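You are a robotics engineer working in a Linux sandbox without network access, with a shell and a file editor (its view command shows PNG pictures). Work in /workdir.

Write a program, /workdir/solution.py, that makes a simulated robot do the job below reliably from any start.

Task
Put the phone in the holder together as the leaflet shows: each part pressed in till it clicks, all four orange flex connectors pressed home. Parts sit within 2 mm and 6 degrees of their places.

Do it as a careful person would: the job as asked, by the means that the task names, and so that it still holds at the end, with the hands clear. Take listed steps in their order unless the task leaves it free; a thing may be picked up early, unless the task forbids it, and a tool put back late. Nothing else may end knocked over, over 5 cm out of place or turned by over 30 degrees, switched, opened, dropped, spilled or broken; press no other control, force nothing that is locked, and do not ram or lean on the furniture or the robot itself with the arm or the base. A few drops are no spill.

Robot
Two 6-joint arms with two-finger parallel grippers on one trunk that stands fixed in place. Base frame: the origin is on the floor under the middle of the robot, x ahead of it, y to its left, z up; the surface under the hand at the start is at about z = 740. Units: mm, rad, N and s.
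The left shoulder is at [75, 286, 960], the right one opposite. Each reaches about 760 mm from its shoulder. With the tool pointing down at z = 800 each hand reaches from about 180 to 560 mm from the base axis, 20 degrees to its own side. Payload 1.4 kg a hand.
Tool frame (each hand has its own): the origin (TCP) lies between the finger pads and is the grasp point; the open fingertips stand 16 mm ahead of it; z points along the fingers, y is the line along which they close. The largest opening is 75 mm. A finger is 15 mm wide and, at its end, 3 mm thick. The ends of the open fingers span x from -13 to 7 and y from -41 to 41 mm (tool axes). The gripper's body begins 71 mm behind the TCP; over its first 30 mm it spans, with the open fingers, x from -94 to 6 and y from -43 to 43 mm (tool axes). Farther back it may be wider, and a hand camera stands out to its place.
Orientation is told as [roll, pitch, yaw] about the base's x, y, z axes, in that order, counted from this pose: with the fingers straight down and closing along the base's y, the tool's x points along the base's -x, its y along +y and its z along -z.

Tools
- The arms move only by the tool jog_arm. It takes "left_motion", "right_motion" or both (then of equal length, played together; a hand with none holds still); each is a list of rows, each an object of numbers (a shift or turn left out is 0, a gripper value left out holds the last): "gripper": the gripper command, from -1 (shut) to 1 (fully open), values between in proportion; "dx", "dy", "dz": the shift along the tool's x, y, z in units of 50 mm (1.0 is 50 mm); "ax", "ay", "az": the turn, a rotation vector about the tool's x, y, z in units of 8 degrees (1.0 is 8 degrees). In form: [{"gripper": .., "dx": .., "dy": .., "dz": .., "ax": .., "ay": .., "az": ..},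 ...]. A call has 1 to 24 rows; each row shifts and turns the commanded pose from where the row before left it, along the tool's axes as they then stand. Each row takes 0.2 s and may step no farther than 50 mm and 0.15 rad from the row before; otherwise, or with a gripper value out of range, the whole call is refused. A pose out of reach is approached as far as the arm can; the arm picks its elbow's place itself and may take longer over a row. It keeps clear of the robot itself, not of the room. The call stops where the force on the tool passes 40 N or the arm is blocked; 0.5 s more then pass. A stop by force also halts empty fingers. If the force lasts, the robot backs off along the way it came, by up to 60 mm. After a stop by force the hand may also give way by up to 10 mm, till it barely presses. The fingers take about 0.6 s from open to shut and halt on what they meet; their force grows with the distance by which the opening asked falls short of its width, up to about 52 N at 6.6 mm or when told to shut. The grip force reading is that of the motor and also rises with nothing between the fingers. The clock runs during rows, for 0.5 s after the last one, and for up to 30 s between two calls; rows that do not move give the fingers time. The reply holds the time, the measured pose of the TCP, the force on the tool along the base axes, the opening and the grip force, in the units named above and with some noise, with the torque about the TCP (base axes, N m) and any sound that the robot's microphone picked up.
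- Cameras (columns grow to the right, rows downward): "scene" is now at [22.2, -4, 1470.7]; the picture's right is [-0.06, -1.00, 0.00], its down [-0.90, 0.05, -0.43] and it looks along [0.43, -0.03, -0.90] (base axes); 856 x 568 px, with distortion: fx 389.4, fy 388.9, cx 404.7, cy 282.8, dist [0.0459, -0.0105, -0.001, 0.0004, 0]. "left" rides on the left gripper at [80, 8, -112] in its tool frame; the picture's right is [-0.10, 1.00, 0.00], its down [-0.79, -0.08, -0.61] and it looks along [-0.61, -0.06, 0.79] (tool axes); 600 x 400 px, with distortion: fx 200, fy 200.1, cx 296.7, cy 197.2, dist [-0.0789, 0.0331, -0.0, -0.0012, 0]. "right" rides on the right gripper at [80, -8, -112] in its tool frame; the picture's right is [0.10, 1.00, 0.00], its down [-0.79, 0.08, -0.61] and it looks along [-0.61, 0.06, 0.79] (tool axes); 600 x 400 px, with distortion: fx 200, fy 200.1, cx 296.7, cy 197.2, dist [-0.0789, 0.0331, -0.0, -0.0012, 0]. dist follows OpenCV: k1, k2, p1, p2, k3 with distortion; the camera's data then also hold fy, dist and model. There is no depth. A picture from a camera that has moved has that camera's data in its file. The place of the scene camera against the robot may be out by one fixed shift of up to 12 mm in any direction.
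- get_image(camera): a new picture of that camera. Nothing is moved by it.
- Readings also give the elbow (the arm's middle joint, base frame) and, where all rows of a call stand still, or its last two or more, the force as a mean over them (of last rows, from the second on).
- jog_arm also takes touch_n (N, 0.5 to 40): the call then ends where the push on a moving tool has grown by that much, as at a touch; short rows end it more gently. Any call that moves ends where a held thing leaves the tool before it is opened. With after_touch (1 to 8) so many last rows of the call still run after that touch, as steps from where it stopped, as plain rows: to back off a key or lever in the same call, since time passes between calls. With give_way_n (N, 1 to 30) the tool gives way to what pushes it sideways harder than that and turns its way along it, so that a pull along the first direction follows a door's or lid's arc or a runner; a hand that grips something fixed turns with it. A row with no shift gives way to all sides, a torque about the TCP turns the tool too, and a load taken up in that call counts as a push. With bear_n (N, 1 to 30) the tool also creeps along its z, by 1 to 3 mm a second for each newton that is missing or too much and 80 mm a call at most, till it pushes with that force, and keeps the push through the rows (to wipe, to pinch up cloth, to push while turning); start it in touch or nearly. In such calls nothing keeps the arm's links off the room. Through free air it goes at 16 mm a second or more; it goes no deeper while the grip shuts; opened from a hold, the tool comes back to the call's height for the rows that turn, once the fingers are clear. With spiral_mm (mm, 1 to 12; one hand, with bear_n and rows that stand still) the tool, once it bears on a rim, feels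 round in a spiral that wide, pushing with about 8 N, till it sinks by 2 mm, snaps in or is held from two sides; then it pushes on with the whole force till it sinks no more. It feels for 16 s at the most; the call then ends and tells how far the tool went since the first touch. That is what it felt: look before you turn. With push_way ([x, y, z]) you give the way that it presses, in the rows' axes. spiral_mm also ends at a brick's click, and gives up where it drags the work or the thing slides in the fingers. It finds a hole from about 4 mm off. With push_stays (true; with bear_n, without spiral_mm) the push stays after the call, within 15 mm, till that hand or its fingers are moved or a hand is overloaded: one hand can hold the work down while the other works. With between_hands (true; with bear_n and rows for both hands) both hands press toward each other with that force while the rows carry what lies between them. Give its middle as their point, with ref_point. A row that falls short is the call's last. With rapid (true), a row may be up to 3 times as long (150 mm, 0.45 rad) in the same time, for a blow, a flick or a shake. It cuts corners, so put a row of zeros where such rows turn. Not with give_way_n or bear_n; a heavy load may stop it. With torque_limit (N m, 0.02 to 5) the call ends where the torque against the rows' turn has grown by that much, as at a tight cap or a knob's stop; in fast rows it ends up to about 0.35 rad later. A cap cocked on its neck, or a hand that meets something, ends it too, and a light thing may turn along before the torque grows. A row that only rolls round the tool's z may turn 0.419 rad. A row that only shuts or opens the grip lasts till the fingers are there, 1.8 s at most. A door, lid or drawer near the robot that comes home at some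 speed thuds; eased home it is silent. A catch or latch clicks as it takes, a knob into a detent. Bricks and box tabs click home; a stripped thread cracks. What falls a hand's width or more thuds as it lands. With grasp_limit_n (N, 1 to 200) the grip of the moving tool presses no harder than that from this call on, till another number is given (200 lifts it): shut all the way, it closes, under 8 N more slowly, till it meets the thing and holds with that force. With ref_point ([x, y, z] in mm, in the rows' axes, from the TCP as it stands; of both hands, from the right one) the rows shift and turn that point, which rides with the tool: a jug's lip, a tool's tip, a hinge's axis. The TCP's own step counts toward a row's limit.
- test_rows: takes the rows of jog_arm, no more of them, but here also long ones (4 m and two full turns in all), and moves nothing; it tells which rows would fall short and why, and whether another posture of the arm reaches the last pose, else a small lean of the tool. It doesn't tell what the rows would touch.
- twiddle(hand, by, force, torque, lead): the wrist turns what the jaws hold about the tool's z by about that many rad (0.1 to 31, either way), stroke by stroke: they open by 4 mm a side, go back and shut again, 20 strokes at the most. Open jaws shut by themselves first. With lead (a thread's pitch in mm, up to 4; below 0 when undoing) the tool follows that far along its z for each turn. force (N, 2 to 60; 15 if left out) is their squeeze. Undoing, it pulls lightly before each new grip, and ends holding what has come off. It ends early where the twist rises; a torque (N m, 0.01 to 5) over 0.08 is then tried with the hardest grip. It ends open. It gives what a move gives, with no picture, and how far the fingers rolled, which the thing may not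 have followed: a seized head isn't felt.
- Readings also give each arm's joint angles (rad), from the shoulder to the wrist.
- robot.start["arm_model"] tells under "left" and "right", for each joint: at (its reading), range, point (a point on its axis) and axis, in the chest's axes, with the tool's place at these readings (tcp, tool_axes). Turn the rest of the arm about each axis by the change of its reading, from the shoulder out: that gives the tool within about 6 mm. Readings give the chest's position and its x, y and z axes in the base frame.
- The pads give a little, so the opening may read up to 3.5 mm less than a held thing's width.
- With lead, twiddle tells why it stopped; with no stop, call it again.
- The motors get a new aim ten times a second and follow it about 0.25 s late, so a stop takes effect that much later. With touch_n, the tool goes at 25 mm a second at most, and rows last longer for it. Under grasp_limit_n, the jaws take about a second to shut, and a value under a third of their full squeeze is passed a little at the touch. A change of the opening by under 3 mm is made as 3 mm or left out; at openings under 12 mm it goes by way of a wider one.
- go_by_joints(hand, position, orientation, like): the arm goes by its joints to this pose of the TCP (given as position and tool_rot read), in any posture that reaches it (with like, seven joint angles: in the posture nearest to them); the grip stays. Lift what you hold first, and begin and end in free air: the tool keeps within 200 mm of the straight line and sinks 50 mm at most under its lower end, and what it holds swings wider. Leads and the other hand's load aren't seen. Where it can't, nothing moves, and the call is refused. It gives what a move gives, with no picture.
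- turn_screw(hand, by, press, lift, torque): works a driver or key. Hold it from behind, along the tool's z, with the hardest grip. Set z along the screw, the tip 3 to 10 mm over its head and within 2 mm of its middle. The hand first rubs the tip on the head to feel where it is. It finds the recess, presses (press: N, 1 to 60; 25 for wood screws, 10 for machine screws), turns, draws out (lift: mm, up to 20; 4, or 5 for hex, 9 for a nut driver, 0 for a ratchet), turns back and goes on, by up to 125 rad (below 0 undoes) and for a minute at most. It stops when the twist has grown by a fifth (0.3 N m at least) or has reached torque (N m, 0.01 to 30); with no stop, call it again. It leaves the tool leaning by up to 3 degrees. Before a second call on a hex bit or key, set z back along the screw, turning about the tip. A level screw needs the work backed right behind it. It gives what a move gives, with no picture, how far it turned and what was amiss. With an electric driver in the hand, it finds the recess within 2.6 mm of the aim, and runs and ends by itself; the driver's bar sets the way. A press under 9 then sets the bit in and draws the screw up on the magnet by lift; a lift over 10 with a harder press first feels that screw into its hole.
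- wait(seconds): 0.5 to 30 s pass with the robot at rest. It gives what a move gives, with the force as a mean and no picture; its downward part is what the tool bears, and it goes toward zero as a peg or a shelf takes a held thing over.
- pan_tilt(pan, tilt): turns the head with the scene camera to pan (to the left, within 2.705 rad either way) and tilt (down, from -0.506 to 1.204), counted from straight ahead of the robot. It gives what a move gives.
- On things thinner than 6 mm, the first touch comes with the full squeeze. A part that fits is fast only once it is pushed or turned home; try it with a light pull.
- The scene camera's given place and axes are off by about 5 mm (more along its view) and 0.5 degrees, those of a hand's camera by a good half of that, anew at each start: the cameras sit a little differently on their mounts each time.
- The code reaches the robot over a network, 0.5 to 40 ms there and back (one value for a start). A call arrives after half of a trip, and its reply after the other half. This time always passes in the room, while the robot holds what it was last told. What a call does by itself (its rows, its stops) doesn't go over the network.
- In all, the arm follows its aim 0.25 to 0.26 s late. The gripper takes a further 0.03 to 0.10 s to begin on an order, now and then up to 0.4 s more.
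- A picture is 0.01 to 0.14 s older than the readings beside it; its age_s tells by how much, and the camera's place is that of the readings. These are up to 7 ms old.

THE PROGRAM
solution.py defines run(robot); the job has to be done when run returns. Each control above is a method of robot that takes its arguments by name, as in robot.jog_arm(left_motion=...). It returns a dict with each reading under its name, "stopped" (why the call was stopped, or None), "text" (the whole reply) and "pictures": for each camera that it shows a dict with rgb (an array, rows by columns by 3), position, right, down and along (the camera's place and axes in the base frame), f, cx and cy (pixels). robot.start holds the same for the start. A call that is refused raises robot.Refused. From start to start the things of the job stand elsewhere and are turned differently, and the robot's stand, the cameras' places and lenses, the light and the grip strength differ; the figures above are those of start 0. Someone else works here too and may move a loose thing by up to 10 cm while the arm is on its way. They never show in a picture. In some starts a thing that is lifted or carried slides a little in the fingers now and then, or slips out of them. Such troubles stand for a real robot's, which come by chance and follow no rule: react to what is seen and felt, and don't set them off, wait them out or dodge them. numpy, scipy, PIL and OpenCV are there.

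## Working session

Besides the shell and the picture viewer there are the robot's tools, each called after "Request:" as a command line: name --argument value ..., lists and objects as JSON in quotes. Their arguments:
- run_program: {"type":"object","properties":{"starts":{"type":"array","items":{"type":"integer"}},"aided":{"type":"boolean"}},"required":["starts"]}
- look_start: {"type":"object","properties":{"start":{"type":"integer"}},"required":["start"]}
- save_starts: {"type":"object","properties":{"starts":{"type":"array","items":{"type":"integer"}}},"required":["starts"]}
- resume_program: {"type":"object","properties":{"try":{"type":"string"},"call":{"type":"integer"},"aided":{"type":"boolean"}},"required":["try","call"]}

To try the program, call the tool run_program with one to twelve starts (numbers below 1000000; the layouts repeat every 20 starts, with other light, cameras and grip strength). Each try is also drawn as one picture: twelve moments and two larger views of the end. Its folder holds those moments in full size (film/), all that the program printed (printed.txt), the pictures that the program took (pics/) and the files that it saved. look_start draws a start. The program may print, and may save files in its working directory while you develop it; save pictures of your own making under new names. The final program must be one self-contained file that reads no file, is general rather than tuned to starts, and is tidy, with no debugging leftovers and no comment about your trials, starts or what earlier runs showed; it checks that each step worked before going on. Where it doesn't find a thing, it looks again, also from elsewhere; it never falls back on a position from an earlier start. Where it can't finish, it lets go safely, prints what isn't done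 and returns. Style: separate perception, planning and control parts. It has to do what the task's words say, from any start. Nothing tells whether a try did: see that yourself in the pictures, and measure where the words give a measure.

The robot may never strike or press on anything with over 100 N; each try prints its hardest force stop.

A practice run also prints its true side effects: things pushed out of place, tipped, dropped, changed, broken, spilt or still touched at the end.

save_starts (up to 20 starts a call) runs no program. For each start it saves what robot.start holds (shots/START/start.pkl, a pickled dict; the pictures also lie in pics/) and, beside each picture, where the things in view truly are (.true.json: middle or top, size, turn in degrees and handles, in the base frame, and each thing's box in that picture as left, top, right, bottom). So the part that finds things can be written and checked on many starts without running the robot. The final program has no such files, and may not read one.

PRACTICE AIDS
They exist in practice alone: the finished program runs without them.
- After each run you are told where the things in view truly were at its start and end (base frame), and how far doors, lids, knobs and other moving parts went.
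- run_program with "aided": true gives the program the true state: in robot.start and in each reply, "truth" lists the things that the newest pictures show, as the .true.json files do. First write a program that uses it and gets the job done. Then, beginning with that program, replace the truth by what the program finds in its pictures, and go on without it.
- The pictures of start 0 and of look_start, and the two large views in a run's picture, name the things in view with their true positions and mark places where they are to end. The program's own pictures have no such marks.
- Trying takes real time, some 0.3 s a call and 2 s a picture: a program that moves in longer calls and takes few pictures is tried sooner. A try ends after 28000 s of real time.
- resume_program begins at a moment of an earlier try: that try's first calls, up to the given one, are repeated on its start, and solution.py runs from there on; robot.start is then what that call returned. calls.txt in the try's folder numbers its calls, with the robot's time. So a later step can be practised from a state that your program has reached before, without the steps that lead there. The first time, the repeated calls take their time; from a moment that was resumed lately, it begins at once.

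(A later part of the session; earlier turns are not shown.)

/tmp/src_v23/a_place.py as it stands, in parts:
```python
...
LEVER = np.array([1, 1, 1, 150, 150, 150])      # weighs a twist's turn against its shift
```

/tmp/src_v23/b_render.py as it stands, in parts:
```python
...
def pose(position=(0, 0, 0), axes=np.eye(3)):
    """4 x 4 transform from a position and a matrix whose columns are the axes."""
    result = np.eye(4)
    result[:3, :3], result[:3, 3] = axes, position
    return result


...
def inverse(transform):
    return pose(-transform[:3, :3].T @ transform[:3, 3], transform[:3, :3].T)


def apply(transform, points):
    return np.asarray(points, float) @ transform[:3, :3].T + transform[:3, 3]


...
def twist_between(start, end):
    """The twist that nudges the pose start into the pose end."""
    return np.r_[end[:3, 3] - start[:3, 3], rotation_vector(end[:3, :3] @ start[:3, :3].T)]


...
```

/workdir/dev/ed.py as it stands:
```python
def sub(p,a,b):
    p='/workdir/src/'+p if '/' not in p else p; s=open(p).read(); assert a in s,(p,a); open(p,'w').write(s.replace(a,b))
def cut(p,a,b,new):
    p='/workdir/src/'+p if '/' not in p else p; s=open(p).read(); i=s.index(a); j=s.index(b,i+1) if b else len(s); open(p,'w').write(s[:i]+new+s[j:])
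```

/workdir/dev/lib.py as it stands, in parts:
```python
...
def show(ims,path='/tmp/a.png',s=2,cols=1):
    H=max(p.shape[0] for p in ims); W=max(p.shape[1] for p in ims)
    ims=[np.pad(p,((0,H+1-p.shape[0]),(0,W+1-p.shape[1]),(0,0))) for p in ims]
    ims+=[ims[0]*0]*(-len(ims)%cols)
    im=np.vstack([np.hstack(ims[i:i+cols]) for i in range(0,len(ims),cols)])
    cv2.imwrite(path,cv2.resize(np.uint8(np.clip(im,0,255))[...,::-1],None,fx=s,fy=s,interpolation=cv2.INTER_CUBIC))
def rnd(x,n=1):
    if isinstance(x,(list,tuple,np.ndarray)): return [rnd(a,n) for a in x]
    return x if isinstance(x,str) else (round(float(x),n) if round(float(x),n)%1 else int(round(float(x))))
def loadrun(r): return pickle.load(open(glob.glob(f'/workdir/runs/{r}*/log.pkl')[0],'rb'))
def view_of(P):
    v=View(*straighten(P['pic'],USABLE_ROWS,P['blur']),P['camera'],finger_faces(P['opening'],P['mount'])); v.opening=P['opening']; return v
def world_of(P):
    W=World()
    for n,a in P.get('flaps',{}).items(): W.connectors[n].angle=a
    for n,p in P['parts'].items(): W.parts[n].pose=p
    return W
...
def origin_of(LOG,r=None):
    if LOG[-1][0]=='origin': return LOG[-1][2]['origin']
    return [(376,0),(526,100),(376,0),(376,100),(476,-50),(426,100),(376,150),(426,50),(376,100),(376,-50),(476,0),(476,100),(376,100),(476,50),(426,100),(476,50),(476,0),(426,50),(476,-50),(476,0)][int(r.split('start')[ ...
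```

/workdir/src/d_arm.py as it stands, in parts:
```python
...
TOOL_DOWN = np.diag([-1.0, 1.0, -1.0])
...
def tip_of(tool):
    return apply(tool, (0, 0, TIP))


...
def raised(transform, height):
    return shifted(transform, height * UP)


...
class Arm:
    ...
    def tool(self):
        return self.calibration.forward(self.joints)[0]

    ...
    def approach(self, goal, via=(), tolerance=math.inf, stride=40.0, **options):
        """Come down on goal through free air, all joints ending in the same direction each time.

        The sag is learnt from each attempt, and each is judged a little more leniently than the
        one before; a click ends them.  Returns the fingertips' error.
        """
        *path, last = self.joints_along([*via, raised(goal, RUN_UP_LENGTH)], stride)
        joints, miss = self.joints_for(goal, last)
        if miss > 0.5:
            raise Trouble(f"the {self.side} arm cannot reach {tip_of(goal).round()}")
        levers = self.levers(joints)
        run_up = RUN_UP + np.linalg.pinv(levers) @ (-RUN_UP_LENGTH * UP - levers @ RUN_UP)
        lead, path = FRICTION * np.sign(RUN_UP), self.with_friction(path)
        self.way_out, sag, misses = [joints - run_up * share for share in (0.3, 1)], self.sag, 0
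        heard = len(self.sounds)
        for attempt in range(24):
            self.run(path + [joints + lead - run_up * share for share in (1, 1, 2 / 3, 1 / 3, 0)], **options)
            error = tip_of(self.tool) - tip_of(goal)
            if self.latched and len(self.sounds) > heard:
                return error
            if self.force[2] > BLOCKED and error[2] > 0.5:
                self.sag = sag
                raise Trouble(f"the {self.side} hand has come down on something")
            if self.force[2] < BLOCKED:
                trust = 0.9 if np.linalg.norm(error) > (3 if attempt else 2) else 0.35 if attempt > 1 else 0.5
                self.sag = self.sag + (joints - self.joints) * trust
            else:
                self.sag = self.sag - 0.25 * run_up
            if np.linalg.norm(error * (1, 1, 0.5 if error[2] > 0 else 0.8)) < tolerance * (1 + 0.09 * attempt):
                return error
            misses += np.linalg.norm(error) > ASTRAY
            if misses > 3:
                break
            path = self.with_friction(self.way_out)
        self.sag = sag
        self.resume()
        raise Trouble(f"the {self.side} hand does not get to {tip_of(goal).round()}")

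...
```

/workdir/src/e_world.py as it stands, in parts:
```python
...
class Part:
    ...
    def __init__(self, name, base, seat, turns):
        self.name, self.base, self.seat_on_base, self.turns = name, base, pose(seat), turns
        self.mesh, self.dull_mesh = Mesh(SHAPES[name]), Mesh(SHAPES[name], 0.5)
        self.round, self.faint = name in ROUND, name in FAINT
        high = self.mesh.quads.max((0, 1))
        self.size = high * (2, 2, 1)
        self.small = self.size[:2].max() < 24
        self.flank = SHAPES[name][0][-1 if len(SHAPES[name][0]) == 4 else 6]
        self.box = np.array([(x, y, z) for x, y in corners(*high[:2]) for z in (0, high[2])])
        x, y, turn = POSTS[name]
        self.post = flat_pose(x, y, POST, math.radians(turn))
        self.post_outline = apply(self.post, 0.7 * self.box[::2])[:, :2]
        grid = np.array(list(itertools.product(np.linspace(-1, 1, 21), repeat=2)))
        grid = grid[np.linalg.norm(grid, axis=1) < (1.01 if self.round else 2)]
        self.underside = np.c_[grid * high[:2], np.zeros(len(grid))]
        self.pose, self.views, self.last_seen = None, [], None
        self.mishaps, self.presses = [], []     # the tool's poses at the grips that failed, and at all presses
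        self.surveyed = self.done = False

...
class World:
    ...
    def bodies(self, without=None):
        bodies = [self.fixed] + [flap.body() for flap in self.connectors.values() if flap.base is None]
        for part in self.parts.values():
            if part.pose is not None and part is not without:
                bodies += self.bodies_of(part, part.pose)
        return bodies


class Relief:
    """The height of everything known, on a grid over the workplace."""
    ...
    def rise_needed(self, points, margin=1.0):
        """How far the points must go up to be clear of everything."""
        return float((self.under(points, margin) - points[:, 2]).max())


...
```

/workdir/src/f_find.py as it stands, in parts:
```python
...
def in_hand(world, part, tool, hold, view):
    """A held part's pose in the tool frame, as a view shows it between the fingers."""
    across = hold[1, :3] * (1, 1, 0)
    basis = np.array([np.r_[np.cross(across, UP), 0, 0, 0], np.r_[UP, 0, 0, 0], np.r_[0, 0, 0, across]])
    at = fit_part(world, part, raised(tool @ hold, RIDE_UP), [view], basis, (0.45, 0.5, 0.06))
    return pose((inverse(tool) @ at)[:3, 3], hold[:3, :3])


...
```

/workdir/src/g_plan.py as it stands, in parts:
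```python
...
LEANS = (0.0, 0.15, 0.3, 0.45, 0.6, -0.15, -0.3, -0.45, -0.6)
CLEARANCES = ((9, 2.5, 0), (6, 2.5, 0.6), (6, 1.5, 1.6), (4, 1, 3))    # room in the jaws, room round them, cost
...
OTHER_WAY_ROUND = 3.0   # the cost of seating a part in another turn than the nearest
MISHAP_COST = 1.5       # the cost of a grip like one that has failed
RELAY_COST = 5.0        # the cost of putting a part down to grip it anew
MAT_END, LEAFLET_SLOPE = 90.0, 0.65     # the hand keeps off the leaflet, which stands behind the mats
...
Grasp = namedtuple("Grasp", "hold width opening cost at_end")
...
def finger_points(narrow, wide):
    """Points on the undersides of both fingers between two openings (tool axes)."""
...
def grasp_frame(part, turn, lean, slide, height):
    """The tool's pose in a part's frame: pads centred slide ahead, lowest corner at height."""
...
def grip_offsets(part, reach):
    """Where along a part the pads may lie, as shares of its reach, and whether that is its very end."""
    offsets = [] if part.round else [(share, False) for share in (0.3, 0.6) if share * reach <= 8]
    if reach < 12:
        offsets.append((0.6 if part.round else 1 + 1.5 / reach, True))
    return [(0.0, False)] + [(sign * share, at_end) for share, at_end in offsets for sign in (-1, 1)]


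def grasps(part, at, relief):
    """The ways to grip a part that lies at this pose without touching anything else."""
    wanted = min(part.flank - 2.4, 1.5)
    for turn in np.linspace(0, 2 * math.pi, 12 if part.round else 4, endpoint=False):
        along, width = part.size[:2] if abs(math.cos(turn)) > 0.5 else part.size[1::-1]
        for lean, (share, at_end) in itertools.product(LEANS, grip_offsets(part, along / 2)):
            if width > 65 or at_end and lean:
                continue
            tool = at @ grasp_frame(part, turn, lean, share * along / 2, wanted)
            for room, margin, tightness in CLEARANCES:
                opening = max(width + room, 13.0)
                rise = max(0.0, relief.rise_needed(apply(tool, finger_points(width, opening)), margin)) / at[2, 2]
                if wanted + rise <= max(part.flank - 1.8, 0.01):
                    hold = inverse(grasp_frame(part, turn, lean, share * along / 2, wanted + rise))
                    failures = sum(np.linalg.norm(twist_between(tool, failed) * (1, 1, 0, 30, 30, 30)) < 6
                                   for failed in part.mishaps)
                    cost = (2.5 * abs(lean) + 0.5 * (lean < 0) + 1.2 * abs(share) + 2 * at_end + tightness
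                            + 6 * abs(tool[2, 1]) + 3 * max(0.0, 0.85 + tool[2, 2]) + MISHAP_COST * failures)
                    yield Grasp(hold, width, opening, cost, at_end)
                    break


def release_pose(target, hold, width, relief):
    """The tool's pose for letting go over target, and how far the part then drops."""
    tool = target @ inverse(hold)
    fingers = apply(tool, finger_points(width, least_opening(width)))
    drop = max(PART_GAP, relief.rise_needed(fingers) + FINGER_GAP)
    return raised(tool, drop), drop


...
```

```bash
cd /workdir && awk '$1>=590' runs/033_start301/notes.txt | cut -c1-170 | head -120
```

```text
595 c305 p61 put brass sh [0.1 0.2 0] [0.4 0 0.9] 0.85 T[-0.2 -0.2 1.9] y1 t0/0 1
608 c312 p61 press brass sh True [-6.7 3.6 8.2] [7.2 -65.4 25.6] [-0.6 0.9 -4.6] l 0.29 n 2
615 c315 p62 hover vibratio [-111.2 -287.5 9.9] [0.9 -0.5 0 0] 0.40 T[-0.8 0.5 0.6] y0 t0/0
620 c318 p62 grip l [0.5 0 -0.5] 9.9 9.8 lean -0.6 yaw -29.5 n 3
622 c319 p62 >> stopped in row 6 (left hand): the force on the tool passed its limit at 40 N (the readings are from after the stop); the commanded pose is now the measure
622 c319 p62 TROUBLE the left arm stopped: stopped in row 6 (left hand): the force on the tool passed its limit at 40 N (the readings are from after the stop); the comman
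639 c328 p65 search vibration motor ['vibra'] [-98.7 -265.8 3] T[-0.3 -0.2 0.5] y-21 t0/0
643 c330 p66 hover vibratio [-98.3 -265.7 3] [0.4 0.2 0 0] 0.60 T[-0.7 -0.3 0.5] y-21 t0/0
652 c335 p66 grip r [-0.1 0 0.2] 8.7 9.8 lean -0.6 yaw 29.9 n 5
656 c337 p67 held [0.6 -1.9 0.2 -0.6 1 0.1] T[-0.8 -0.6 1.8] y-22 t5/0
685 c351 p69 put vibratio [0.1 -0.3 0] [0.2 -0.1 0] 0.83 T[-0.4 -0.7 1.6] y-22 t0/0 2
707 c361 p70 press vibratio True [1.7 -1.5 14.6] [33.7 -58.1 26.6] [-4.1 2.8 -7.6] l 0.44 n 3
717 c365 p71 hover earphone [-63.5 -298.6 3] [0.1 0.1 0 0.4] 0.88 T[0.5 -0.4 0] y-0 t0/0
724 c369 p71 grip r [-0.4 0 0.6] 11.0 12.0 lean -0.6 yaw -1.1 n 4
728 c371 p72 held [-0.4 0 -0.3 -0.5 -0.1 0.7] T[0.5 -0.4 1] y-0 t0/0
743 c380 p73 put earphone [-0.4 -0.1 0] [-0.8 0 1] 0.75 T[0.4 -0.8 1.1] y0 t0/0 1
768 c395 p74 press earphone False [3.7 -1.1 22.2] [27.1 -72 26.8] [-8.2 4.5 -10.3] l 0.46 n 8
779 c401 p76 put earphone [-0.8 0 1] [-0.5 0.7 3.4] 0.87 T[-0.6 0.2 1.1] y2 t0/0 2
803 c413 p77 press earphone True [3.9 -1.1 21.2] [26.3 -74.8 27.6] [-6.1 3.5 -11.4] l 0.43 n 5
814 c417 p78 hover loudspea [-37.9 -203.7 3] [0.6 0 0 -0.5] 0.88 T[-1.1 -0.3 0.2] y0 t0/0
818 c420 p78 grip r [-1.4 0 0.1] 22.0 23.0 lean -0.4 yaw 12.9 n 3
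822 c422 p79 held [-0.4 -0.4 0.1 0 -0.1 0.6] T[-0.9 -0.5 0.4] y-0 t0/0
836 c431 p80 put loudspea [0.9 0.2 0] [0.3 -0.5 0.2] 0.73 T[-0.5 -0.4 1.3] y0 t0/0 1
850 c438 p81 press loudspea True [-4.3 2.7 6.9] [-17.4 -65.8 26.3] [-0.7 1.6 -4.6] l 0.30 n 2
868 c453 p82 press display  False [2.7 -1 29.6] [10.7 38.4 24.6] [-4.6 4.2 -11] l 0.17 n 7
872 c456 p83 flap display  0.2 T?
888 c469 p84 press fingerpr False [3 -2.5 27.9] [-3.8 38.9 23.4] [-3.9 4.7 -10.2] l 0.17 n 7
891 c472 p85 flap fingerpr 0.0 T?
910 c486 p86 press port con False [2.7 -2.7 26.6] [6.9 -55.7 24.3] [-6.2 4.7 -10.9] l 0.31 n 7
914 c489 p87 flap port con 0.0 T?
932 c493 p88 hover pouch ba [42.1 -183.3 9.9] [0.2 -0.3 0 0] 0.79 T[-0.1 0.3 -0.4] y0 t0/0
938 c496 p88 grip r [-0.7 0 0] 57.4 58.0 lean -0.6 yaw 92.4 n 3
944 c499 p89 held [1.7 0.5 -0.4 0.4 -1.2 0.6] T[-0.7 -0.4 1.3] y-0 t1/1
962 c509 p90 put pouch ba [0 0 0] [0.1 -0.1 0.2] 0.90 T[0.4 -0.6 -0.8] y-0 t0/0 1
970 c512 p91 hover pouch ba [-158 59.5 0] [0.3 -0.1 -0.3 -0.1] 0.89 T[0 -0.5 -0.5] y-0 t0/0
975 c515 p91 grip l [-0.5 0 -0.1] 57.8 58.0 lean 0.0 yaw 0.3 n 3
979 c516 p91 >> stopped in row 18 (left hand): the held thing left the tool; the commanded pose is now the measured one
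979 c516 p91 TROUBLE the left arm stopped: stopped in row 18 (left hand): the held thing left the tool; the commanded pose is now the measured one
993 c525 p94 search pouch battery ['pouch'] [-78.7 26.3 10.4] T[0.2 -0.3 0.2] y1 t13/13
1003 c527 p95 hover pouch ba [-78.7 26.3 10.4] [0 0 0 -0.1] 0.84 T[0.2 -0.3 0.2] y1 t13/13
1010 c530 p95 grip l [-0.4 0 -0.3] 57.4 58.0 lean 0.0 yaw 45.6 n 3
1013 c532 p96 held [-0.2 0 -0.3 0.3 -0.1 0] T[0.4 0.6 0.6] y0 t1/0
1027 c540 p97 put pouch ba [0 0 0] [-0.2 -0.1 -0.5] 0.90 T[-1.1 -0.2 -0.8] y-1 t0/0 1
1029 c542 p98 hover pouch ba [-158.1 60.1 0] [0 0 -0.3 0] 0.89 T[-0.9 -0.1 -0.5] y-0 t0/0
1033 c545 p98 grip l [-0.2 0 -0.8] 57.8 58.0 lean 0.0 yaw 54.9 n 3
1038 c547 p99 held [-0.3 0.3 0 -0.4 0.3 -0.1] T[-0.3 -0.2 0.5] y0 t0/0
1053 c556 p100 put pouch ba [-0.7 -0.4 0] [-0.2 -0.8 0.2] 0.87 T[0 0.5 1.6] y0 t0/0 1
1069 c566 p100 press pouch ba True [4.1 -1.6 15.8] [-0.4 -8.9 26.5] [-1.6 4.2 -7.9] l 0.01 n 6
1098 c585 p101 press battery  False [2.4 -1.2 26.8] [28.8 36.1 25.5] [-8.1 5.5 -15.8] l 0.29 n 7
1102 c588 p102 flap battery  0.0 T?
1112 c594 p103 hover speaker  [43.4 -287.3 9.9] [1.5 -0.1 0 -0.4] 0.88 T[-1.4 0.3 -0.4] y0 t0/0
1120 c598 p103 grip r [0.4 0 -1] 33.4 34.0 lean -0.6 yaw -4.3 n 4
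1125 c600 p104 held [-0.1 -0.1 0.6 0 -0.5 0.6] T[0 0.5 1.2] y1 t2/0
1143 c610 p105 put speaker  [-0.2 -0.3 0] [1.8 -1.9 -0.2] 0.85 T[2 -2 0.5] y0 t0/0 1
1166 c631 p107 put speaker  [0 0 -0.2] [2.3 -1.5 -0] 0.83 T[3 -1 -0.5] y0 t1/0 1
1166 c631 p107 drag speaker cover 21
1171 c633 p108 hover speaker  [1.2 -66.2 22.2] [-1.1 0.3 0 0.1] 0.84 T[1.8 0.2 -1.7] y-0 t1/0
1180 c638 p108 TROUBLE the fingers missed the speaker cover
1200 c647 p111 search speaker cover ['speak'] [3.9 -67.3 21] T[-0.9 0.3 -0.5] y0 t0/0
1234 c674 p113 put speaker  [0 0 0.9] [1.5 -1.9 1] 0.82 T[2 -2 -0.5] y1 t0/0 1
1234 c674 p113 drag speaker cover 27
1234 c674 p113 TROUBLE no way was found to grip the speaker cover and bring it to its seat
1245 c682 p116 search speaker cover ['speak'] [1.7 -66.9 20.9] T[0.3 -0.1 -0.4] y-0 t0/0
1273 c704 p118 put speaker  [0 0 1.1] [1.7 -1.5 0.2] 0.83 T[1 -1 -0.5] y0 t0/0 1
1273 c704 p118 drag speaker cover 22
1273 c704 p118 TROUBLE no way was found to grip the speaker cover and bring it to its seat
1285 c712 p121 search speaker cover ['speak'] [1.2 -66.5 21.3] T[-0.2 0.5 -0.8] y-0 t0/0
1319 c730 p122 press speaker  False [0.7 -0.1 24.6] [9.1 -67.2 28.2] [-4.5 4.2 -11.2] l 0.31 n 11
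1322 c733 p123 put speaker  [1.2 -1.5 0.1] [1.4 -1.5 0.2] 0.86 T[2 -1 -0.5] y0 t0/0 1
1340 c747 p124 press speaker  False [2.4 -1.5 25.9] [7.7 -69.5 29.8] [-5.2 3.1 -13.8] l 0.30 n 10
1344 c750 p125 put speaker  [1.4 -1.5 0.2] [1.6 -1.5 0] 0.82 T[2 -1 -0.5] y0 t0/0 1
1358 c758 p126 press speaker  True [-2.4 2.9 14.6] [8.1 -64.3 29.1] [-3.5 3.3 -7.6] l 0.44 n 3
1364 c761 p127 hover camera c [45.7 279 9.9] [0.1 -0.1 0 0] 0.91 T[0.3 0 -0.4] y0 t0/0
1370 c764 p127 grip l [-1.7 0 -1.1] 50.9 52.0 lean -0.3 yaw 0.6 n 3
1375 c766 p128 held [-0.3 0.2 -0.2 -0.2 -0.1 -0.2] T[0.5 -0.5 0.8] y-0 t0/0
1395 c777 p129 put camera c [-0.5 -0.8 0] [-0.1 -0.1 -0] 0.67 T[0 -0.7 0.5] y0 t0/0 1
1411 c786 p130 press camera c True [1.9 -3.4 20.2] [0.7 57.8 26.4] [-3.1 5.3 -9.1] l 0.01 n 4
1418 c790 p130 FINAL unseen [] vibra [0.6 0.3 0.6] y-22 t0 earph [0.4 0.2 0.1] y3 t0
```

```bash
cd /workdir && awk '$1>=90 && $1<=225' runs/033_start305/notes.txt | cut -c1-170 | head -40; cat dev/lib.py | head -60; cat dev/tc2.py
```

```text
97 c51 p16 put light se [0.3 -0.5 0] [0 0.4 0.1] 0.82 T[0 0.2 1.6] y0 t0/0 2
110 c58 p17 press light se True [0.6 1.1 13.7] [-17.7 76.1 22.6] [0.6 1.6 -3.4] l 0.00 n 3
115 c61 p18 GONE selfie camera T[-164.5 -24.9 -1.9] y24 t0/0
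115 c61 p18 TROUBLE the selfie camera is no longer where it was
128 c69 p21 search selfie camera ['selfi'] [-114.9 154.8 9.9] T[-0.1 0.2 0.5] y-4 t0/0
136 c71 p22 hover selfie c [-114.4 155.2 9.9] [0.6 0.4 0 -2.9] 0.67 T[-0.6 -0.2 0.5] y-1 t0/0
141 c74 p22 grip l [-0.7 0 -0.4] 5.5 6.0 lean 0.0 yaw 9.0 n 3
145 c76 p23 held [0.5 0.7 -0.3 -0.1 0.3 -0.1] T[0.9 -0.4 1.9] y0 t3/0
156 c83 p24 put selfie c [0.4 0 0] [0.3 0.1 0] 0.54 T[0 0.2 1.5] y0 t0/0 1
170 c93 p24 press selfie c True [1.3 -0.8 7.7] [0.8 75.4 23.6] [0.9 0.8 -4.8] l 0.01 n 5
176 c96 p25 hover earpiece [-75.8 282.1 3] [-0.2 -0.1 0 0.8] 0.84 T[0.8 -0.1 0.5] y-1 t0/0
179 c99 p25 >> stopped in row 1 (left hand): the force on the tool passed its limit at 40 N (the readings are from after the stop); the commanded pose is now the measured
179 c99 p25 TROUBLE the left arm stopped: stopped in row 1 (left hand): the force on the tool passed its limit at 40 N (the readings are from after the stop); the command
191 c107 p28 search earpiece ['earpi'] [-73.3 282.1 3] T[0.3 -0.1 0.5] y-1 t0/0
196 c109 p29 hover earpiece [-73.6 281.9 3] [-0.2 -0.2 0 1.2] 0.73 T[0.6 0.1 0.5] y-2 t0/0
200 c112 p29 grip l [-0.6 0 -0.9] 5.7 6.0 lean -0.6 yaw -24.0 n 3
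204 c114 p30 held [0.1 0.3 0.3 0.1 0.7 -0.2] T[0.4 -0.3 0.4] y-2 t2/1
214 c121 p31 put earpiece [0 -0.5 0] [-0.8 0.4 0.4] 0.71 T[-0.1 0.2 1.6] y-2 t0/0 1
import sys,pickle,time,glob,json,os
sys.path.insert(0,'/workdir/dev')
SRC=['a_head','a_model','a_place','b_render','c_align','d_arm']
for _f in SRC+sorted(os.path.basename(p)[:-3] for p in glob.glob('/workdir/src/[e-z]_*.py')):
    exec(compile(open(f'/workdir/src/{_f}.py').read(),f'/workdir/src/{_f}.py','exec'))
np.set_printoptions(linewidth=200,suppress=True)
def show(ims,path='/tmp/a.png',s=2,cols=1):
    H=max(p.shape[0] for p in ims); W=max(p.shape[1] for p in ims)
    ims=[np.pad(p,((0,H+1-p.shape[0]),(0,W+1-p.shape[1]),(0,0))) for p in ims]
    ims+=[ims[0]*0]*(-len(ims)%cols)
    im=np.vstack([np.hstack(ims[i:i+cols]) for i in range(0,len(ims),cols)])
    cv2.imwrite(path,cv2.resize(np.uint8(np.clip(im,0,255))[...,::-1],None,fx=s,fy=s,interpolation=cv2.INTER_CUBIC))
def rnd(x,n=1):
    if isinstance(x,(list,tuple,np.ndarray)): return [rnd(a,n) for a in x]
    return x if isinstance(x,str) else (round(float(x),n) if round(float(x),n)%1 else int(round(float(x))))
def loadrun(r): return pickle.load(open(glob.glob(f'/workdir/runs/{r}*/log.pkl')[0],'rb'))
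def view_of(P):
    v=View(*straighten(P['pic'],USABLE_ROWS,P['blur']),P['camera'],finger_faces(P['opening'],P['mount'])); v.opening=P['opening']; return v
def world_of(P):
    W=World()
    for n,a in P.get('flaps',{}).items(): W.connectors[n].angle=a
    for n,p in P['parts'].items(): W.parts[n].pose=p
    return W
def ortho(views,P,half,px,power=8):
    xs=np.arange(half[0],-half[0],-px); ys=np.arange(half[1],-half[1],-px); X,Y=np.meshgrid(xs,ys,indexing='ij')
    pts=apply(P,np.dstack([X,Y,0*X])); acc=0;Wt=1e-30
    for v in views:
        d=v.camera[:3,3]-P[:3,3]; dist=np.linalg.norm(d)
        if (inverse(v.camera)@P)[2,3]<20: continue
        uv=np.float32(v.pixels(pts)); ok=cv2.remap(v.clear_of_fingers(1),uv[...,0],uv[...,1],cv2.INTER_LINEAR)>0.99
        w=ok*(100/dist*(d[2]/dist)**1.5)**power; acc=acc+w[...,None]*cv2.remap(v.image,uv[...,0],uv[...,1],cv2.INTER_CUBIC); Wt=Wt+w
    return acc/Wt[...,None]
def tick(im,half,px,step=5,gamma=1):
    im=np.uint8(255*(np.clip(im,0,255)/255)**gamma).copy(); h,w=im.shape[:2]
    for k in range(-int(half[0]),int(half[0])+1):
        v=int(round((half[0]-k)/px)); cv2.line(im,(0,v),(10 if k%step==0 else 4,v),(255,0,0) if k==0 else (255,255,0) if k%10==0 else (0,0,0))
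    for k in range(-int(half[1]),int(half[1])+1):
        u=int(round((half[1]-k)/px)); cv2.line(im,(u,0),(u,10 if k%step==0 else 4),(255,0,0) if k==0 else (255,255,0) if k%10==0 else (0,0,0))
    return im
def tpose(t,O):
    return flat_pose(t['centre'][0]-O[0],t['centre'][1]-O[1],t['foot_top_z'][0]-740+('cover' in t['name']),math.radians(t['yaw']+90))
def origin_of(LOG,r=None):
    if LOG[-1][0]=='origin': return LOG[-1][2]['origin']
    return [(376,0),(526,100),(376,0),(376,100),(476,-50),(426,100),(376,150),(426,50),(376,100),(376,-50),(476,0),(476,100),(376,100),(476,50),(426,100),(476,50),(476,0),(426,50),(476,-50),(476,0)][int(r.split('start')[1])%20]
from lib import *
# tc2.py RUN "calls": readings relative to the first
LOG,PICS=loadrun(sys.argv[1]); O=np.r_[origin_of([('',)],sys.argv[1]),740]; p0=None
for i in eval('np.r_['+sys.argv[2]+']'):
    n,kw,o=LOG[i-1]
    if n=='jog_arm':
        s='left' if 'left_motion' in kw else 'right'; g=[r['gripper'] for r in kw[s+'_motion'] if 'gripper' in r]
        T=pose(o[s+'_position'],Rotation.from_euler('xyz',o[s+'_tool_rot']).as_matrix()@TOOL_DOWN); p=tip_of(T); p0=p if p0 is None else p0
        t=[t for t in o.get('truth') or [] if len(sys.argv)>3 and t['name'].startswith(sys.argv[3])]
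        print(i,len(kw[s+'_motion']),rnd((np.array(g)+1)*37.5) or '',rnd(p-p0),rnd(o[s+'_force'],0),o[s+'_gripper_width'],f"T{rnd(np.array(t[0]['centre'])-O,0)} t{t[0]['tilt']}" if t else '',o.get('heard') or '')
    else: print(i,n)
print(s,o[s+'_joint angles'] if n=='jog_arm' else '')
```

```bash
cd /workdir/dev && python tc2.py 033_start309 236:242,378:383 port; echo; python tc2.py 033_start305 96:101 earp; echo; python tc2.py 033_start301 315:321 vibr; python - <<'E'
from lib import *
LOG,PICS=loadrun('033_start309')
ims=[]
for k in (44,45,49,85):
    v=view_of(PICS[k]); ims.append(v.image[60:224,150:450])
show(ims,s=2,cols=2)
for c in (239,240,380,381):
    n,kw,o=LOG[c-1]; print(c,n,{k:v for k,v in kw.items() if 'motion' not in k},o.get('right_gripper_force'),o.get('right_joint angles'), len(kw.get('right_motion',[])))
E
```

```text
236 get_image
237 6 [35] [0, 0, 0] [1, -1, 2] 34.9 T[-113, -162, 12] t0 
238 1  [-0.1, -0.1, -2.5] [0, -2, 2] 34.9 T[-113, -162, 12] t0 
239 1 [0] [0.6, -1.2, -3.5] [-5, -1, 4] 26.9 T[-112, -163, 12] t0 
240 16  [11.7, 8.4, 33.3] [-2, -2, 0] 9.4 T[-110, -163, 12] t0 
241 1 [13.4] [11.4, 8.6, 33.1] [-2, 0, 0] 13.4 T[-110, -163, 12] t0 
378 6 [35] [3.5, 4.7, -1.7] [0, -1, 2] 36.0 T[-108, -158, 12] t0 
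379 1  [3.5, 4.9, -2.2] [0, 0, 2] 36.0 T[-108, -158, 12] t0 
380 1 [0] [4.3, 4.4, -2.6] [-5, -2, 0] 26.6 T[-108, -158, 12] t0 
381 16  [110.5, 97.2, 12.6] [1, -1, 2] 25.2 T[0, -68, 25] t1 
382 get_image
right 

96 get_image
97 6 [13] [0, 0, 0] [-2, 0, 3] 14.1 T[-75, 282, 5] t0 
98 1  [0.1, 0.7, -0.9] [0, 0, 3] 14.1 T[-75, 282, 5] t0 
99 1 [0] [-0.7, 0.6, -0.4] [-1, -2, 5] 3.5 T[-74, 282, 5] t1 
100 1 [7.5] [-1, 0.1, -0.4] [-3, 0, 5] 7.0 T[-73, 282, 5] t1 
left [-0.314, 0.382, 0.0, 2.337, 0.182, 1.358, -0.639]

315 get_image
316 6 [18.8] [0, 0, 0] [-3, 6, 2] 19.4 T[-112, -287, 12] t0 
317 2  [0.8, 0.2, -2.3] [0, 0, 2] 19.4 T[-112, -287, 12] t0 
318 1 [0] [0.1, 0.8, -6.4] [-8, 12, -1] 9.9 T[-112, -287, 14] t43 
319 20  [6.1, -4.2, 9.6] [-4, 5, 1] 0.0 T[-99, -266, 5] t0 
320 3  [8.8, 9.8, 12.5] [0, -1, -4] 0.0 T[-99, -266, 5] t0 
left [0.955, 1.117, 0.0, 0.946, 0.51, 1.761, 0.45]
239 jog_arm {'grasp_limit_n': 15.0} 13.7 [0.553, 0.304, 0.0, 2.456, 0.304, 1.602, -0.382] 1
240 jog_arm {} 0.1 [0.571, 0.22, 0.0, 2.354, 0.49, 1.604, -0.421] 16
380 jog_arm {'grasp_limit_n': 15.0} 13.1 [0.555, 0.321, 0.0, 2.424, 0.318, 1.604, -0.316] 1
381 jog_arm {} 14.4 [0.67, 0.63, 0.0, 1.827, 0.606, 1.6, -0.867] 16
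```

View /tmp/a.png

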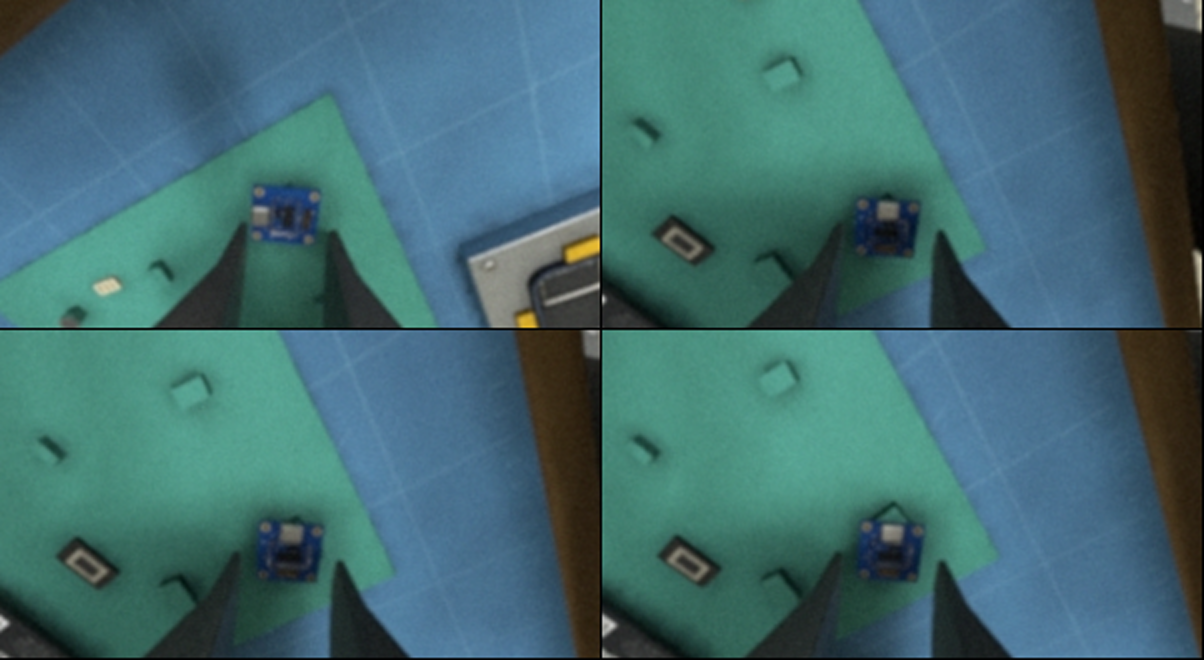

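```bash
cd /workdir/dev && python tc2.py 033_start301 600:632 speaker; python tc2.py 033_start301 648:674 speaker | awk 'NR%2==1'
```

```text
600 get_image
601 6  [0, 0, 0] [-4, -4, 2] 33.4 T[2, -66, 27] t2 
602 8  [0.1, 0.4, 0.9] [-2, -2, 2] 33.4 T[3, -67, 28] t2 
603 8  [-0.1, 1.4, 0] [-2, -3, 3] 33.4 T[3, -66, 27] t2 
604 8  [-0.2, 0.4, 0] [-2, -2, 2] 33.4 T[3, -67, 27] t2 
605 8  [-1, 0.6, -1.5] [2, 1, 2] 33.4 T[2, -67, 25] t2 
606 8  [0.2, 2.1, 0.1] [1, -1, 3] 33.4 T[3, -66, 27] t2 
607 8  [-1.3, 0.8, -0.7] [1, 0, 2] 33.4 T[2, -67, 26] t2 
608 1 [38] [-0.9, 0.8, -0.7] [-6, -6, 1] 37.6 T[2, -67, 22] t0 
609 8  [-1, 0.7, 12.8] [4, 3, 0] 37.6 T[2, -67, 22] t0 
610 get_image
611 1 [0] [-0.6, 1.4, 13.4] [3, 2, 1] 0.0 T[2, -67, 22] t0 
612 13  [-1, 2.1, 12.3] [2, 1, 2] 0.0 T[2, -67, 22] t0 
613 get_image
614 6  [-0.3, 3.6, 2.7] [-10, -8, 1] 0.0 T[2, -67, 22] t0 
615 8  [-1.2, 1.9, 1.1] [2, 0, 2] 0.0 T[2, -67, 22] t0 
616 2  [-1.7, 1.7, -1.9] [1, 0, 1] 0.0 T[3, -66, 22] t0 
617 1  [-1.3, 1.6, -2.6] [-9, -7, 4] 0.0 T[3, -66, 22] t0 
618 1  [-1.1, 2, -3.6] [0, 0, 3] 0.0 T[3, -66, 21] t1 
619 1  [-0.8, 1.7, -4.4] [5, 3, 9] 0.0 T[3, -66, 21] t1 
620 1  [-1.4, 0.3, -5.5] [6, 4, 10] 0.0 T[3, -66, 21] t1 
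621 1  [-2.4, 1.4, -5.8] [6, 4, 10] 0.0 T[3, -66, 21] t1 
622 1  [-2.9, 1.9, -5.8] [5, 3, 10] 0.0 T[3, -66, 21] t1 
623 1  [-3.6, 2.7, -6.1] [5, 5, 12] 0.0 T[3, -66, 21] t1 
624 1  [-4.1, 3.1, -6.1] [5, 2, 11] 0.0 T[3, -66, 21] t1 
625 1  [-4.3, 3.6, -5.9] [3, -1, 11] 0.0 T[3, -66, 21] t1 
626 1  [-4.7, 3.8, -5.9] [0, -4, 11] 0.0 T[3, -66, 21] t1 
627 1  [-3, 1.5, -5.9] [0, 1, 11] 0.0 T[3, -66, 21] t1 
628 2  [0.1, 0.3, 0.8] [5, 4, 0] 0.0 T[3, -66, 21] t1 
629 6  [1.6, 4.1, 12.8] [-5, -3, 1] 0.0 T[3, -66, 21] t1 
630 1 [40] [-0.4, 2.6, 10.4] [-4, -4, 0] 39.9 T[3, -66, 21] t1 
631 get_image
right 
648 1 [0] [0, 0, 0] [6, -4, 0] 0.0 T[3, -67, 21] t0 
650 get_image
652 3  [27.6, 26.3, -18.6] [1, -2, 4] 0.0 T[4, -67, 21] t0 
654 1  [28, 27, -19.4] [1, 0, 8] 0.0 T[4, -67, 21] t0 
656 1  [26, 28.6, -20.9] [5, -3, 11] 0.0 T[4, -67, 21] t0 
658 1  [25.2, 28.9, -21.1] [-2, 2, 9] 0.0 T[4, -67, 21] t0 
660 1  [24.4, 28.5, -21.4] [6, -4, 11] 0.0 T[3, -67, 21] t0 
662 1  [23, 28.8, -21.7] [6, -3, 11] 0.0 T[2, -67, 21] t0 
664 1  [22.6, 29.8, -21.5] [1, 0, 9] 0.0 T[2, -67, 21] t0 
666 1  [22.1, 30.7, -21.6] [0, 0, 10] 0.0 T[2, -67, 21] t0 
668 1  [21.7, 31.1, -21.7] [7, -4, 10] 0.0 T[2, -67, 21] t0 
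670 1  [21.3, 30.3, -20.7] [0, 0, 9] 0.0 T[2, -67, 21] t0 
672 7  [28.7, 25.8, -3.2] [0, -1, 1] 0.0 T[2, -67, 21] t0 
left [0.553, 0.981, 0.0, 1.138, 0.62, 1.792, 0.55]
```

```bash
cd /workdir/dev && python - <<'E'
from lib import *
LOG,PICS=loadrun('033_start301'); O=np.r_[origin_of(LOG),740]
for c in list(range(598,610)):
    n,kw,o=LOG[c-1]
    if n!='jog_arm': print(c,n); continue
    s='right'; T=pose(o[s+'_position'],Rotation.from_euler('xyz',o[s+'_tool_rot']).as_matrix()@TOOL_DOWN)
    t=[t for t in o['truth'] if t['name']=='speaker cover']
    print(c,rnd(tip_of(T)-O),o[s+'_joint angles'],t and (rnd(np.array(t[0]['centre'])-O),t[0]['yaw']))
P=PICS[104]; W=world_of(P); v=view_of(P); part=W.parts['speaker cover']; tool=P['camera']@inverse(P['mount'])
print(rnd((tool@P['hold'])[:3,3]), P['truth']['speaker cover'])
h=in_hand(W,part,tool,P['hold'],v); print(rnd((tool@h)[:3,3]),rnd(tip_of(tool)))
P=PICS[105]; tool=P['camera']@inverse(P['mount']); print(rnd(tip_of(tool)),rnd(P['surprise']*LEVER))
E
```

```text
598 [47.7, -282.7, 15.4] [0.281, 0.824, 0.0, 1.632, 0.08, 1.81, 0.328] ([42, -288, 11], -94.0)
599 [5.4, -55.2, 41.8] [0.714, 1.044, 0.0, 1.068, 0.517, 1.983, 0.654] ([1, -64, 34], -89.0)
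600 get_image
601 [6.1, -56.8, 34.8] [0.712, 1.058, 0.0, 1.068, 0.51, 1.986, 0.66] ([2, -66, 27], -90.0)
602 [6.2, -56.4, 35.6] [0.712, 1.052, 0.0, 1.079, 0.499, 1.984, 0.66] ([3, -67, 28], -90.0)
603 [5.9, -55.4, 34.8] [0.714, 1.056, 0.0, 1.073, 0.501, 1.986, 0.663] ([3, -66, 27], -90.0)
604 [5.9, -56.3, 34.8] [0.712, 1.056, 0.0, 1.073, 0.504, 1.984, 0.661] ([3, -67, 27], -90.0)
605 [5.1, -56.2, 33.3] [0.714, 1.052, 0.0, 1.084, 0.496, 1.984, 0.661] ([2, -67, 25], -90.0)
606 [6.3, -54.7, 34.8] [0.714, 1.056, 0.0, 1.072, 0.501, 1.984, 0.663] ([3, -66, 27], -90.0)
607 [4.8, -56, 34.1] [0.714, 1.054, 0.0, 1.079, 0.501, 1.984, 0.663] ([2, -67, 26], -90.0)
608 [5.2, -56, 34.1] [0.714, 1.054, 0.0, 1.079, 0.501, 1.984, 0.663] ([2, -67, 22], -90.0)
609 [5.1, -56.1, 47.6] [0.712, 1.031, 0.0, 1.066, 0.532, 1.976, 0.66] ([2, -67, 22], -90.0)
[1, -64.5, 32.3] {'name': 'speaker cover', 'centre': [527.0, 36.0, 774.0], 'size': [34.0, 74.0, 2.0], 'yaw': -89.0, 'tilt': 2, 'foot_top_z': [772.0, 776.0]}
[0.7, -64.5, 33.8] [7, -64.5, 34.4]
[7.2, -66.8, 39.1] [1, -1.1, -0.8, -0.2, 0.1, -0.4]
```

```bash
cd /workdir/dev && cat > u1.py <<'E'
from lib import *
rows=[]
for r in sorted(glob.glob('/workdir/runs/03[23]_*')):
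    LOG,PICS=loadrun(os.path.basename(r)); O=np.array(origin_of(LOG))
    for a,b in zip(PICS,PICS[1:]):
        if a['hold'] is not None and b['tag'][0]=='put' and a['side']==b['side'] and b['call']-a['call']<30:
            tool=b['camera']@inverse(b['mount']); tip=tip_of(tool); sh=np.array([75,286*(1 if b['side']=='left' else -1)])
            rad=tip[:2]+O-sh; R=np.linalg.norm(rad); rad/=R; tan=np.array([-rad[1],rad[0]])
            s=b['surprise']; d=s[:3]+np.cross(s[3:],tip-b['camera'][:3,3])
            # how joint 0 arrived
            j=[LOG[c-1][2][a['side']+'_joint angles'][0] for c in (a['call']-2,a['call']-1)]
            rows.append((R,d[:2]@tan,d[:2]@rad,d[2],j[1]-j[0],b['side']=='left',b['call']-a['call']))
rows=np.array(rows); print(len(rows))
for name,m in [('all',rows[:,0]>0),('R<400',rows[:,0]<400),('400-500',(rows[:,0]>400)&(rows[:,0]<500)),('>500',rows[:,0]>500),('j0 +',rows[:,4]>0.05),('j0 -',rows[:,4]<-0.05),('j0+ far',(rows[:,4]>0.05)&(rows[:,0]>450)),('j0- far',(rows[:,4]<-0.05)&(rows[:,0]>450))]:
    print(name,m.sum(),'mean',rnd(rows[m,1:4].mean(0),2),'sd',rnd(rows[m,1:4].std(0),2),'max',rnd(np.abs(rows[m,1:4]).max(0),2))
for r in rows[np.argsort(-np.hypot(rows[:,1],rows[:,2]))[:12]]: print(rnd(r,2))
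E
python u1.py
```

```text
337
all 337 mean [0, -0.09, -0.3] sd [0.55, 0.3, 0.44] max [2.75, 1.04, 1.85]
R<400 128 mean [0.07, -0.03, -0.14] sd [0.38, 0.3, 0.3] max [1.29, 1.04, 0.86]
400-500 189 mean [0.01, -0.11, -0.38] sd [0.55, 0.29, 0.45] max [2.08, 0.93, 1.63]
>500 20 mean [-0.55, -0.19, -0.58] sd [0.98, 0.31, 0.65] max [2.75, 0.98, 1.85]
j0 + 280 mean [0, -0.09, -0.32] sd [0.57, 0.28, 0.43] max [2.75, 0.98, 1.85]
j0 - 27 mean [0.02, 0.04, -0.08] sd [0.36, 0.39, 0.32] max [1.22, 1.04, 0.86]
j0+ far 103 mean [-0.12, -0.1, -0.45] sd [0.78, 0.28, 0.51] max [2.75, 0.98, 1.85]
j0- far 11 mean [0.07, -0.12, -0.21] sd [0.47, 0.33, 0.36] max [1.22, 0.65, 0.86]
[514.26, -2.75, -0.33, -0.77, 0.38, 0, 7]
[455.88, -2.08, 0.11, 0, 0.38, 0, 9]
[459.51, -1.96, -0.35, -0.54, 0.45, 0, 5]
[558.45, -1.78, -0.05, -0.87, 0.43, 0, 10]
[499.23, -1.75, -0.21, -1.39, 0.29, 0, 10]
[505.11, 1.63, -0.42, -1.85, 0.27, 1, 10]
[541.77, -1.46, -0.32, -1.15, 0.29, 0, 5]
[461, -1.42, 0.34, -0.35, 0.42, 0, 5]
[487.82, -1.41, -0.1, -0.48, 0.42, 0, 5]
[555.33, -1.36, 0.22, 0.64, 0.36, 0, 4]
[471.28, 1.37, 0.12, -0.26, 0.43, 1, 6]
[512.01, -1.33, -0.29, -0.44, 0.39, 0, 6]
```

```bash
cd /workdir/dev && python - <<'E'
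from ed import *
import re,glob
for p in glob.glob('/workdir/src/*.py'):
    s=open(p).read(); open(p,'w').write(s.replace('.mishaps','.misses'))
sub('e_world.py','''        self.misses, self.presses = [], []     # the tool's poses at the grips that failed, and at all presses
''','''        self.grips, self.misses, self.presses = [], [], []      # the tool's poses at each of these
''')
sub('h_job.py','''        part.misses.append(tool)
''','''        part.grips.append(tool)
        part.misses.append(tool)
''')
sub('g_plan.py','''MISHAP_COST = 1.5       # the cost of a grip like one that has failed
''','''REPEAT_COST = 0.75      # the cost of a grip like an earlier one; it counts twice if that one missed
PINCH_COST = 4.0        # the cost of a grip that may catch what the part lies on
''')
cut('g_plan.py','def grasps(','def release_pose','''def may_pinch(relief, tool, width, opening):
    """Whether the fingers could come down too far here, and would then shut on something else."""
    shut, wide = (apply(raised(tool, -2), finger_points(gap, gap)) for gap in (width, opening))
    return relief.rise_needed(shut, 0.5) > 0 > relief.rise_needed(wide, 0)


def grasps(part, at, relief):
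    """The ways to grip a part that lies at this pose without touching anything else."""
    wanted = min(part.flank - 2.4, 1.5)
    for turn in np.linspace(0, 2 * math.pi, 12 if part.round else 4, endpoint=False):
        along, width = part.size[:2] if abs(math.cos(turn)) > 0.5 else part.size[1::-1]
        for lean, (share, at_end) in itertools.product(LEANS, grip_offsets(part, along / 2)):
            if width > 65 or at_end and lean:
                continue
            tool = at @ grasp_frame(part, turn, lean, share * along / 2, wanted)
            repeats = sum(np.linalg.norm(twist_between(tool, earlier) * (1, 1, 0, 30, 30, 30)) < 6
                          for earlier in part.grips + part.misses)
            cost = (2.5 * abs(lean) + 0.5 * (lean < 0) + 1.2 * abs(share) + 2 * at_end
                    + 6 * abs(tool[2, 1]) + 3 * max(0.0, 0.85 + tool[2, 2]) + REPEAT_COST * repeats)
            for room, margin, tightness in CLEARANCES:
                opening = max(width + room, 13.0)
                rise = max(0.0, relief.rise_needed(apply(tool, finger_points(width, opening)), margin)) / at[2, 2]
                if wanted + rise <= max(part.flank - 1.8, 0.01):
                    hold = inverse(grasp_frame(part, turn, lean, share * along / 2, wanted + rise))
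                    risky = may_pinch(relief, at @ inverse(hold), width, opening)
                    yield Grasp(hold, width, opening, cost + tightness + PINCH_COST * risky, at_end)
                    if not risky:
                        break


''')
sub('d_arm.py','''        The sag is learnt from each attempt, and each is judged a little more leniently than the
        one before; a click ends them.  Returns the fingertips' error.
''','''        The sag is learnt from each attempt, and each is judged a little more leniently than the
        one before; a click ends them.  After a long swing the joints' play lies anywhere, so
        that attempt does not count.  Returns the fingertips' error.
''')
sub('d_arm.py','''        heard = len(self.sounds)
''','''        heard, swung = len(self.sounds), abs(joints[0] - self.joints[0]) > 0.08
''')
sub('d_arm.py','''            if np.linalg.norm(error * (1, 1, 0.5 if error[2] > 0 else 0.8)) < tolerance * (1 + 0.09 * attempt):
                return error
''','''            near = np.linalg.norm(error * (1, 1, 0.5 if error[2] > 0 else 0.8)) < tolerance * (1 + 0.09 * attempt)
            if near and (attempt or not swung):
                return error
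''')
E
cat > u2.py <<'E'
from lib import *
# how the planned grips change with the pinch cost
import pickle
for r,ks in (('033_start309',(42,45,49)),('033_start301',(62,)),('033_start300',None),('033_start304',None)):
    LOG,PICS=loadrun(r)
    for k,P in enumerate(PICS):
        if (ks and k in ks) or (not ks and P['tag'][0]=='hover' and P['hold'] is None):
            W=world_of(P); part=W.parts[P['tag'][1]]
            if part.pose is None: continue
            rel=Relief(W.bodies(part)); t=time.time(); G=list(grasps(part,part.pose,rel)); t=time.time()-t
            risky=[may_pinch(rel,part.pose@inverse(g.hold),g.width,g.opening) for g in G]
            print(r[-3:],k,part.name[:8],rnd(part.pose[:3,3]),len(G),sum(risky),'best',rnd(min(g.cost for g in G),2),'best risky',rnd(min([g.cost-4 for g,x in zip(G,risky) if x] or [99]),2),rnd(t,2))
E
python u2.py
```

```text
309 42 port boa [-102, -162.6, 9.8] 76 0 best 0.36 best risky 99 0.06
309 45 port boa [-112.6, -162.4, 10.2] 327 244 best 0 best risky 0 0.07
309 49 port boa [-110.5, -163.1, 9.9] 453 412 best 0.72 best risky 0 0.09
301 62 vibratio [-112.1, -287, 9.9] 396 352 best 0 best risky 0 0.08
300 13 light se [-114.9, 275.1, 9.9] 437 332 best 0 best risky 0 0.09
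300 16 selfie c [-59.5, 164.2, 9.9] 191 4 best 0 best risky 2.29 0.05
300 19 earpiece [-118.9, 204.1, 3] 62 0 best 0 best risky 99 0.06
300 22 logic bo [44.9, 174.4, 9.9] 84 16 best 0 best risky 0 0.03
300 25 tin shie [-85.1, 254.1, 3] 188 0 best 0 best risky 99 0.06
300 28 copper s [-20.3, 181.4, 3] 184 0 best 0 best risky 99 0.06
300 31 wide-ang [-12, 225, 9.9] 188 0 best 0 best risky 99 0.04
300 34 main cam [-49.3, 268.6, 3] 182 0 best 0 best risky 99 0.06
300 40 port boa [-111.5, -165.3, 9.9] 144 0 best 0 best risky 99 0.03
300 43 brass sh [-60.2, -282.8, 3] 187 0 best 0 best risky 99 0.06
300 46 vibratio [-111.8, -287.1, 9.9] 396 352 best 0 best risky 0 0.08
300 49 earphone [-96.5, -235.7, 3] 56 0 best 0.72 best risky 99 0.05
300 52 loudspea [-21, -205.9, 3] 176 0 best 0 best risky 99 0.06
300 55 loudspea [-26.2, -65.4, 18.1] 172 0 best 0 best risky 99 0.05
300 66 pouch ba [41.6, -183.2, 9.9] 18 0 best 0 best risky 99 0.01
300 71 speaker  [42.1, -287.3, 9.9] 18 0 best 0 best risky 99 0.02
300 74 camera c [46.8, 274, 9.9] 18 0 best 0 best risky 99 0.02
304 13 light se [-114.9, 275.2, 9.9] 455 356 best 0 best risky 0 0.09
304 17 selfie c [-114.9, 154.8, 9.9] 728 720 best 1.47 best risky 0 0.14
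304 21 earpiece [-30.5, 263.9, 3] 188 0 best 0 best risky 99 0.05
304 24 logic bo [39.2, 171.3, 9.9] 72 0 best 0 best risky 99 0.02
304 27 tin shie [-38.3, 191.4, 3] 179 0 best 0 best risky 99 0.06
304 30 copper s [-72.2, 159.8, 7.8] 78 0 best 0.62 best risky 99 0.05
304 33 copper s [-86, 59.5, 0.3] 176 0 best 0 best risky 99 0.05
304 37 wide-ang [-12, 224.9, 9.9] 188 0 best 0 best risky 99 0.04
304 41 main cam [26.1, 221.3, 3] 184 0 best 0 best risky 99 0.05
304 48 port boa [-111.4, -171.3, 7.7] 39 0 best 0.69 best risky 99 0.04
304 52 port boa [-111.6, -171.7, 9] 49 0 best 0.47 best risky 99 0.04
304 55 port boa [-112.8, -164.5, 10.2] 144 0 best 0 best risky 99 0.03
304 58 brass sh [-108.3, -255.5, 3] 152 0 best 0 best risky 99 0.05
304 61 vibratio [-112, -287.1, 9.9] 396 352 best 0 best risky 0 0.08
304 65 earphone [-56.4, -271, 3] 184 0 best 0 best risky 99 0.05
304 68 loudspea [-68.6, -183.6, 3] 89 0 best 0 best risky 99 0.05
304 77 pouch ba [41.8, -183, 9.9] 18 0 best 0 best risky 99 0.02
304 82 speaker  [41.9, -287.3, 9.9] 18 0 best 0 best risky 99 0.01
304 85 camera c [51.9, 280.1, 9.9] 18 0 best 0 best risky 99 0.02
```

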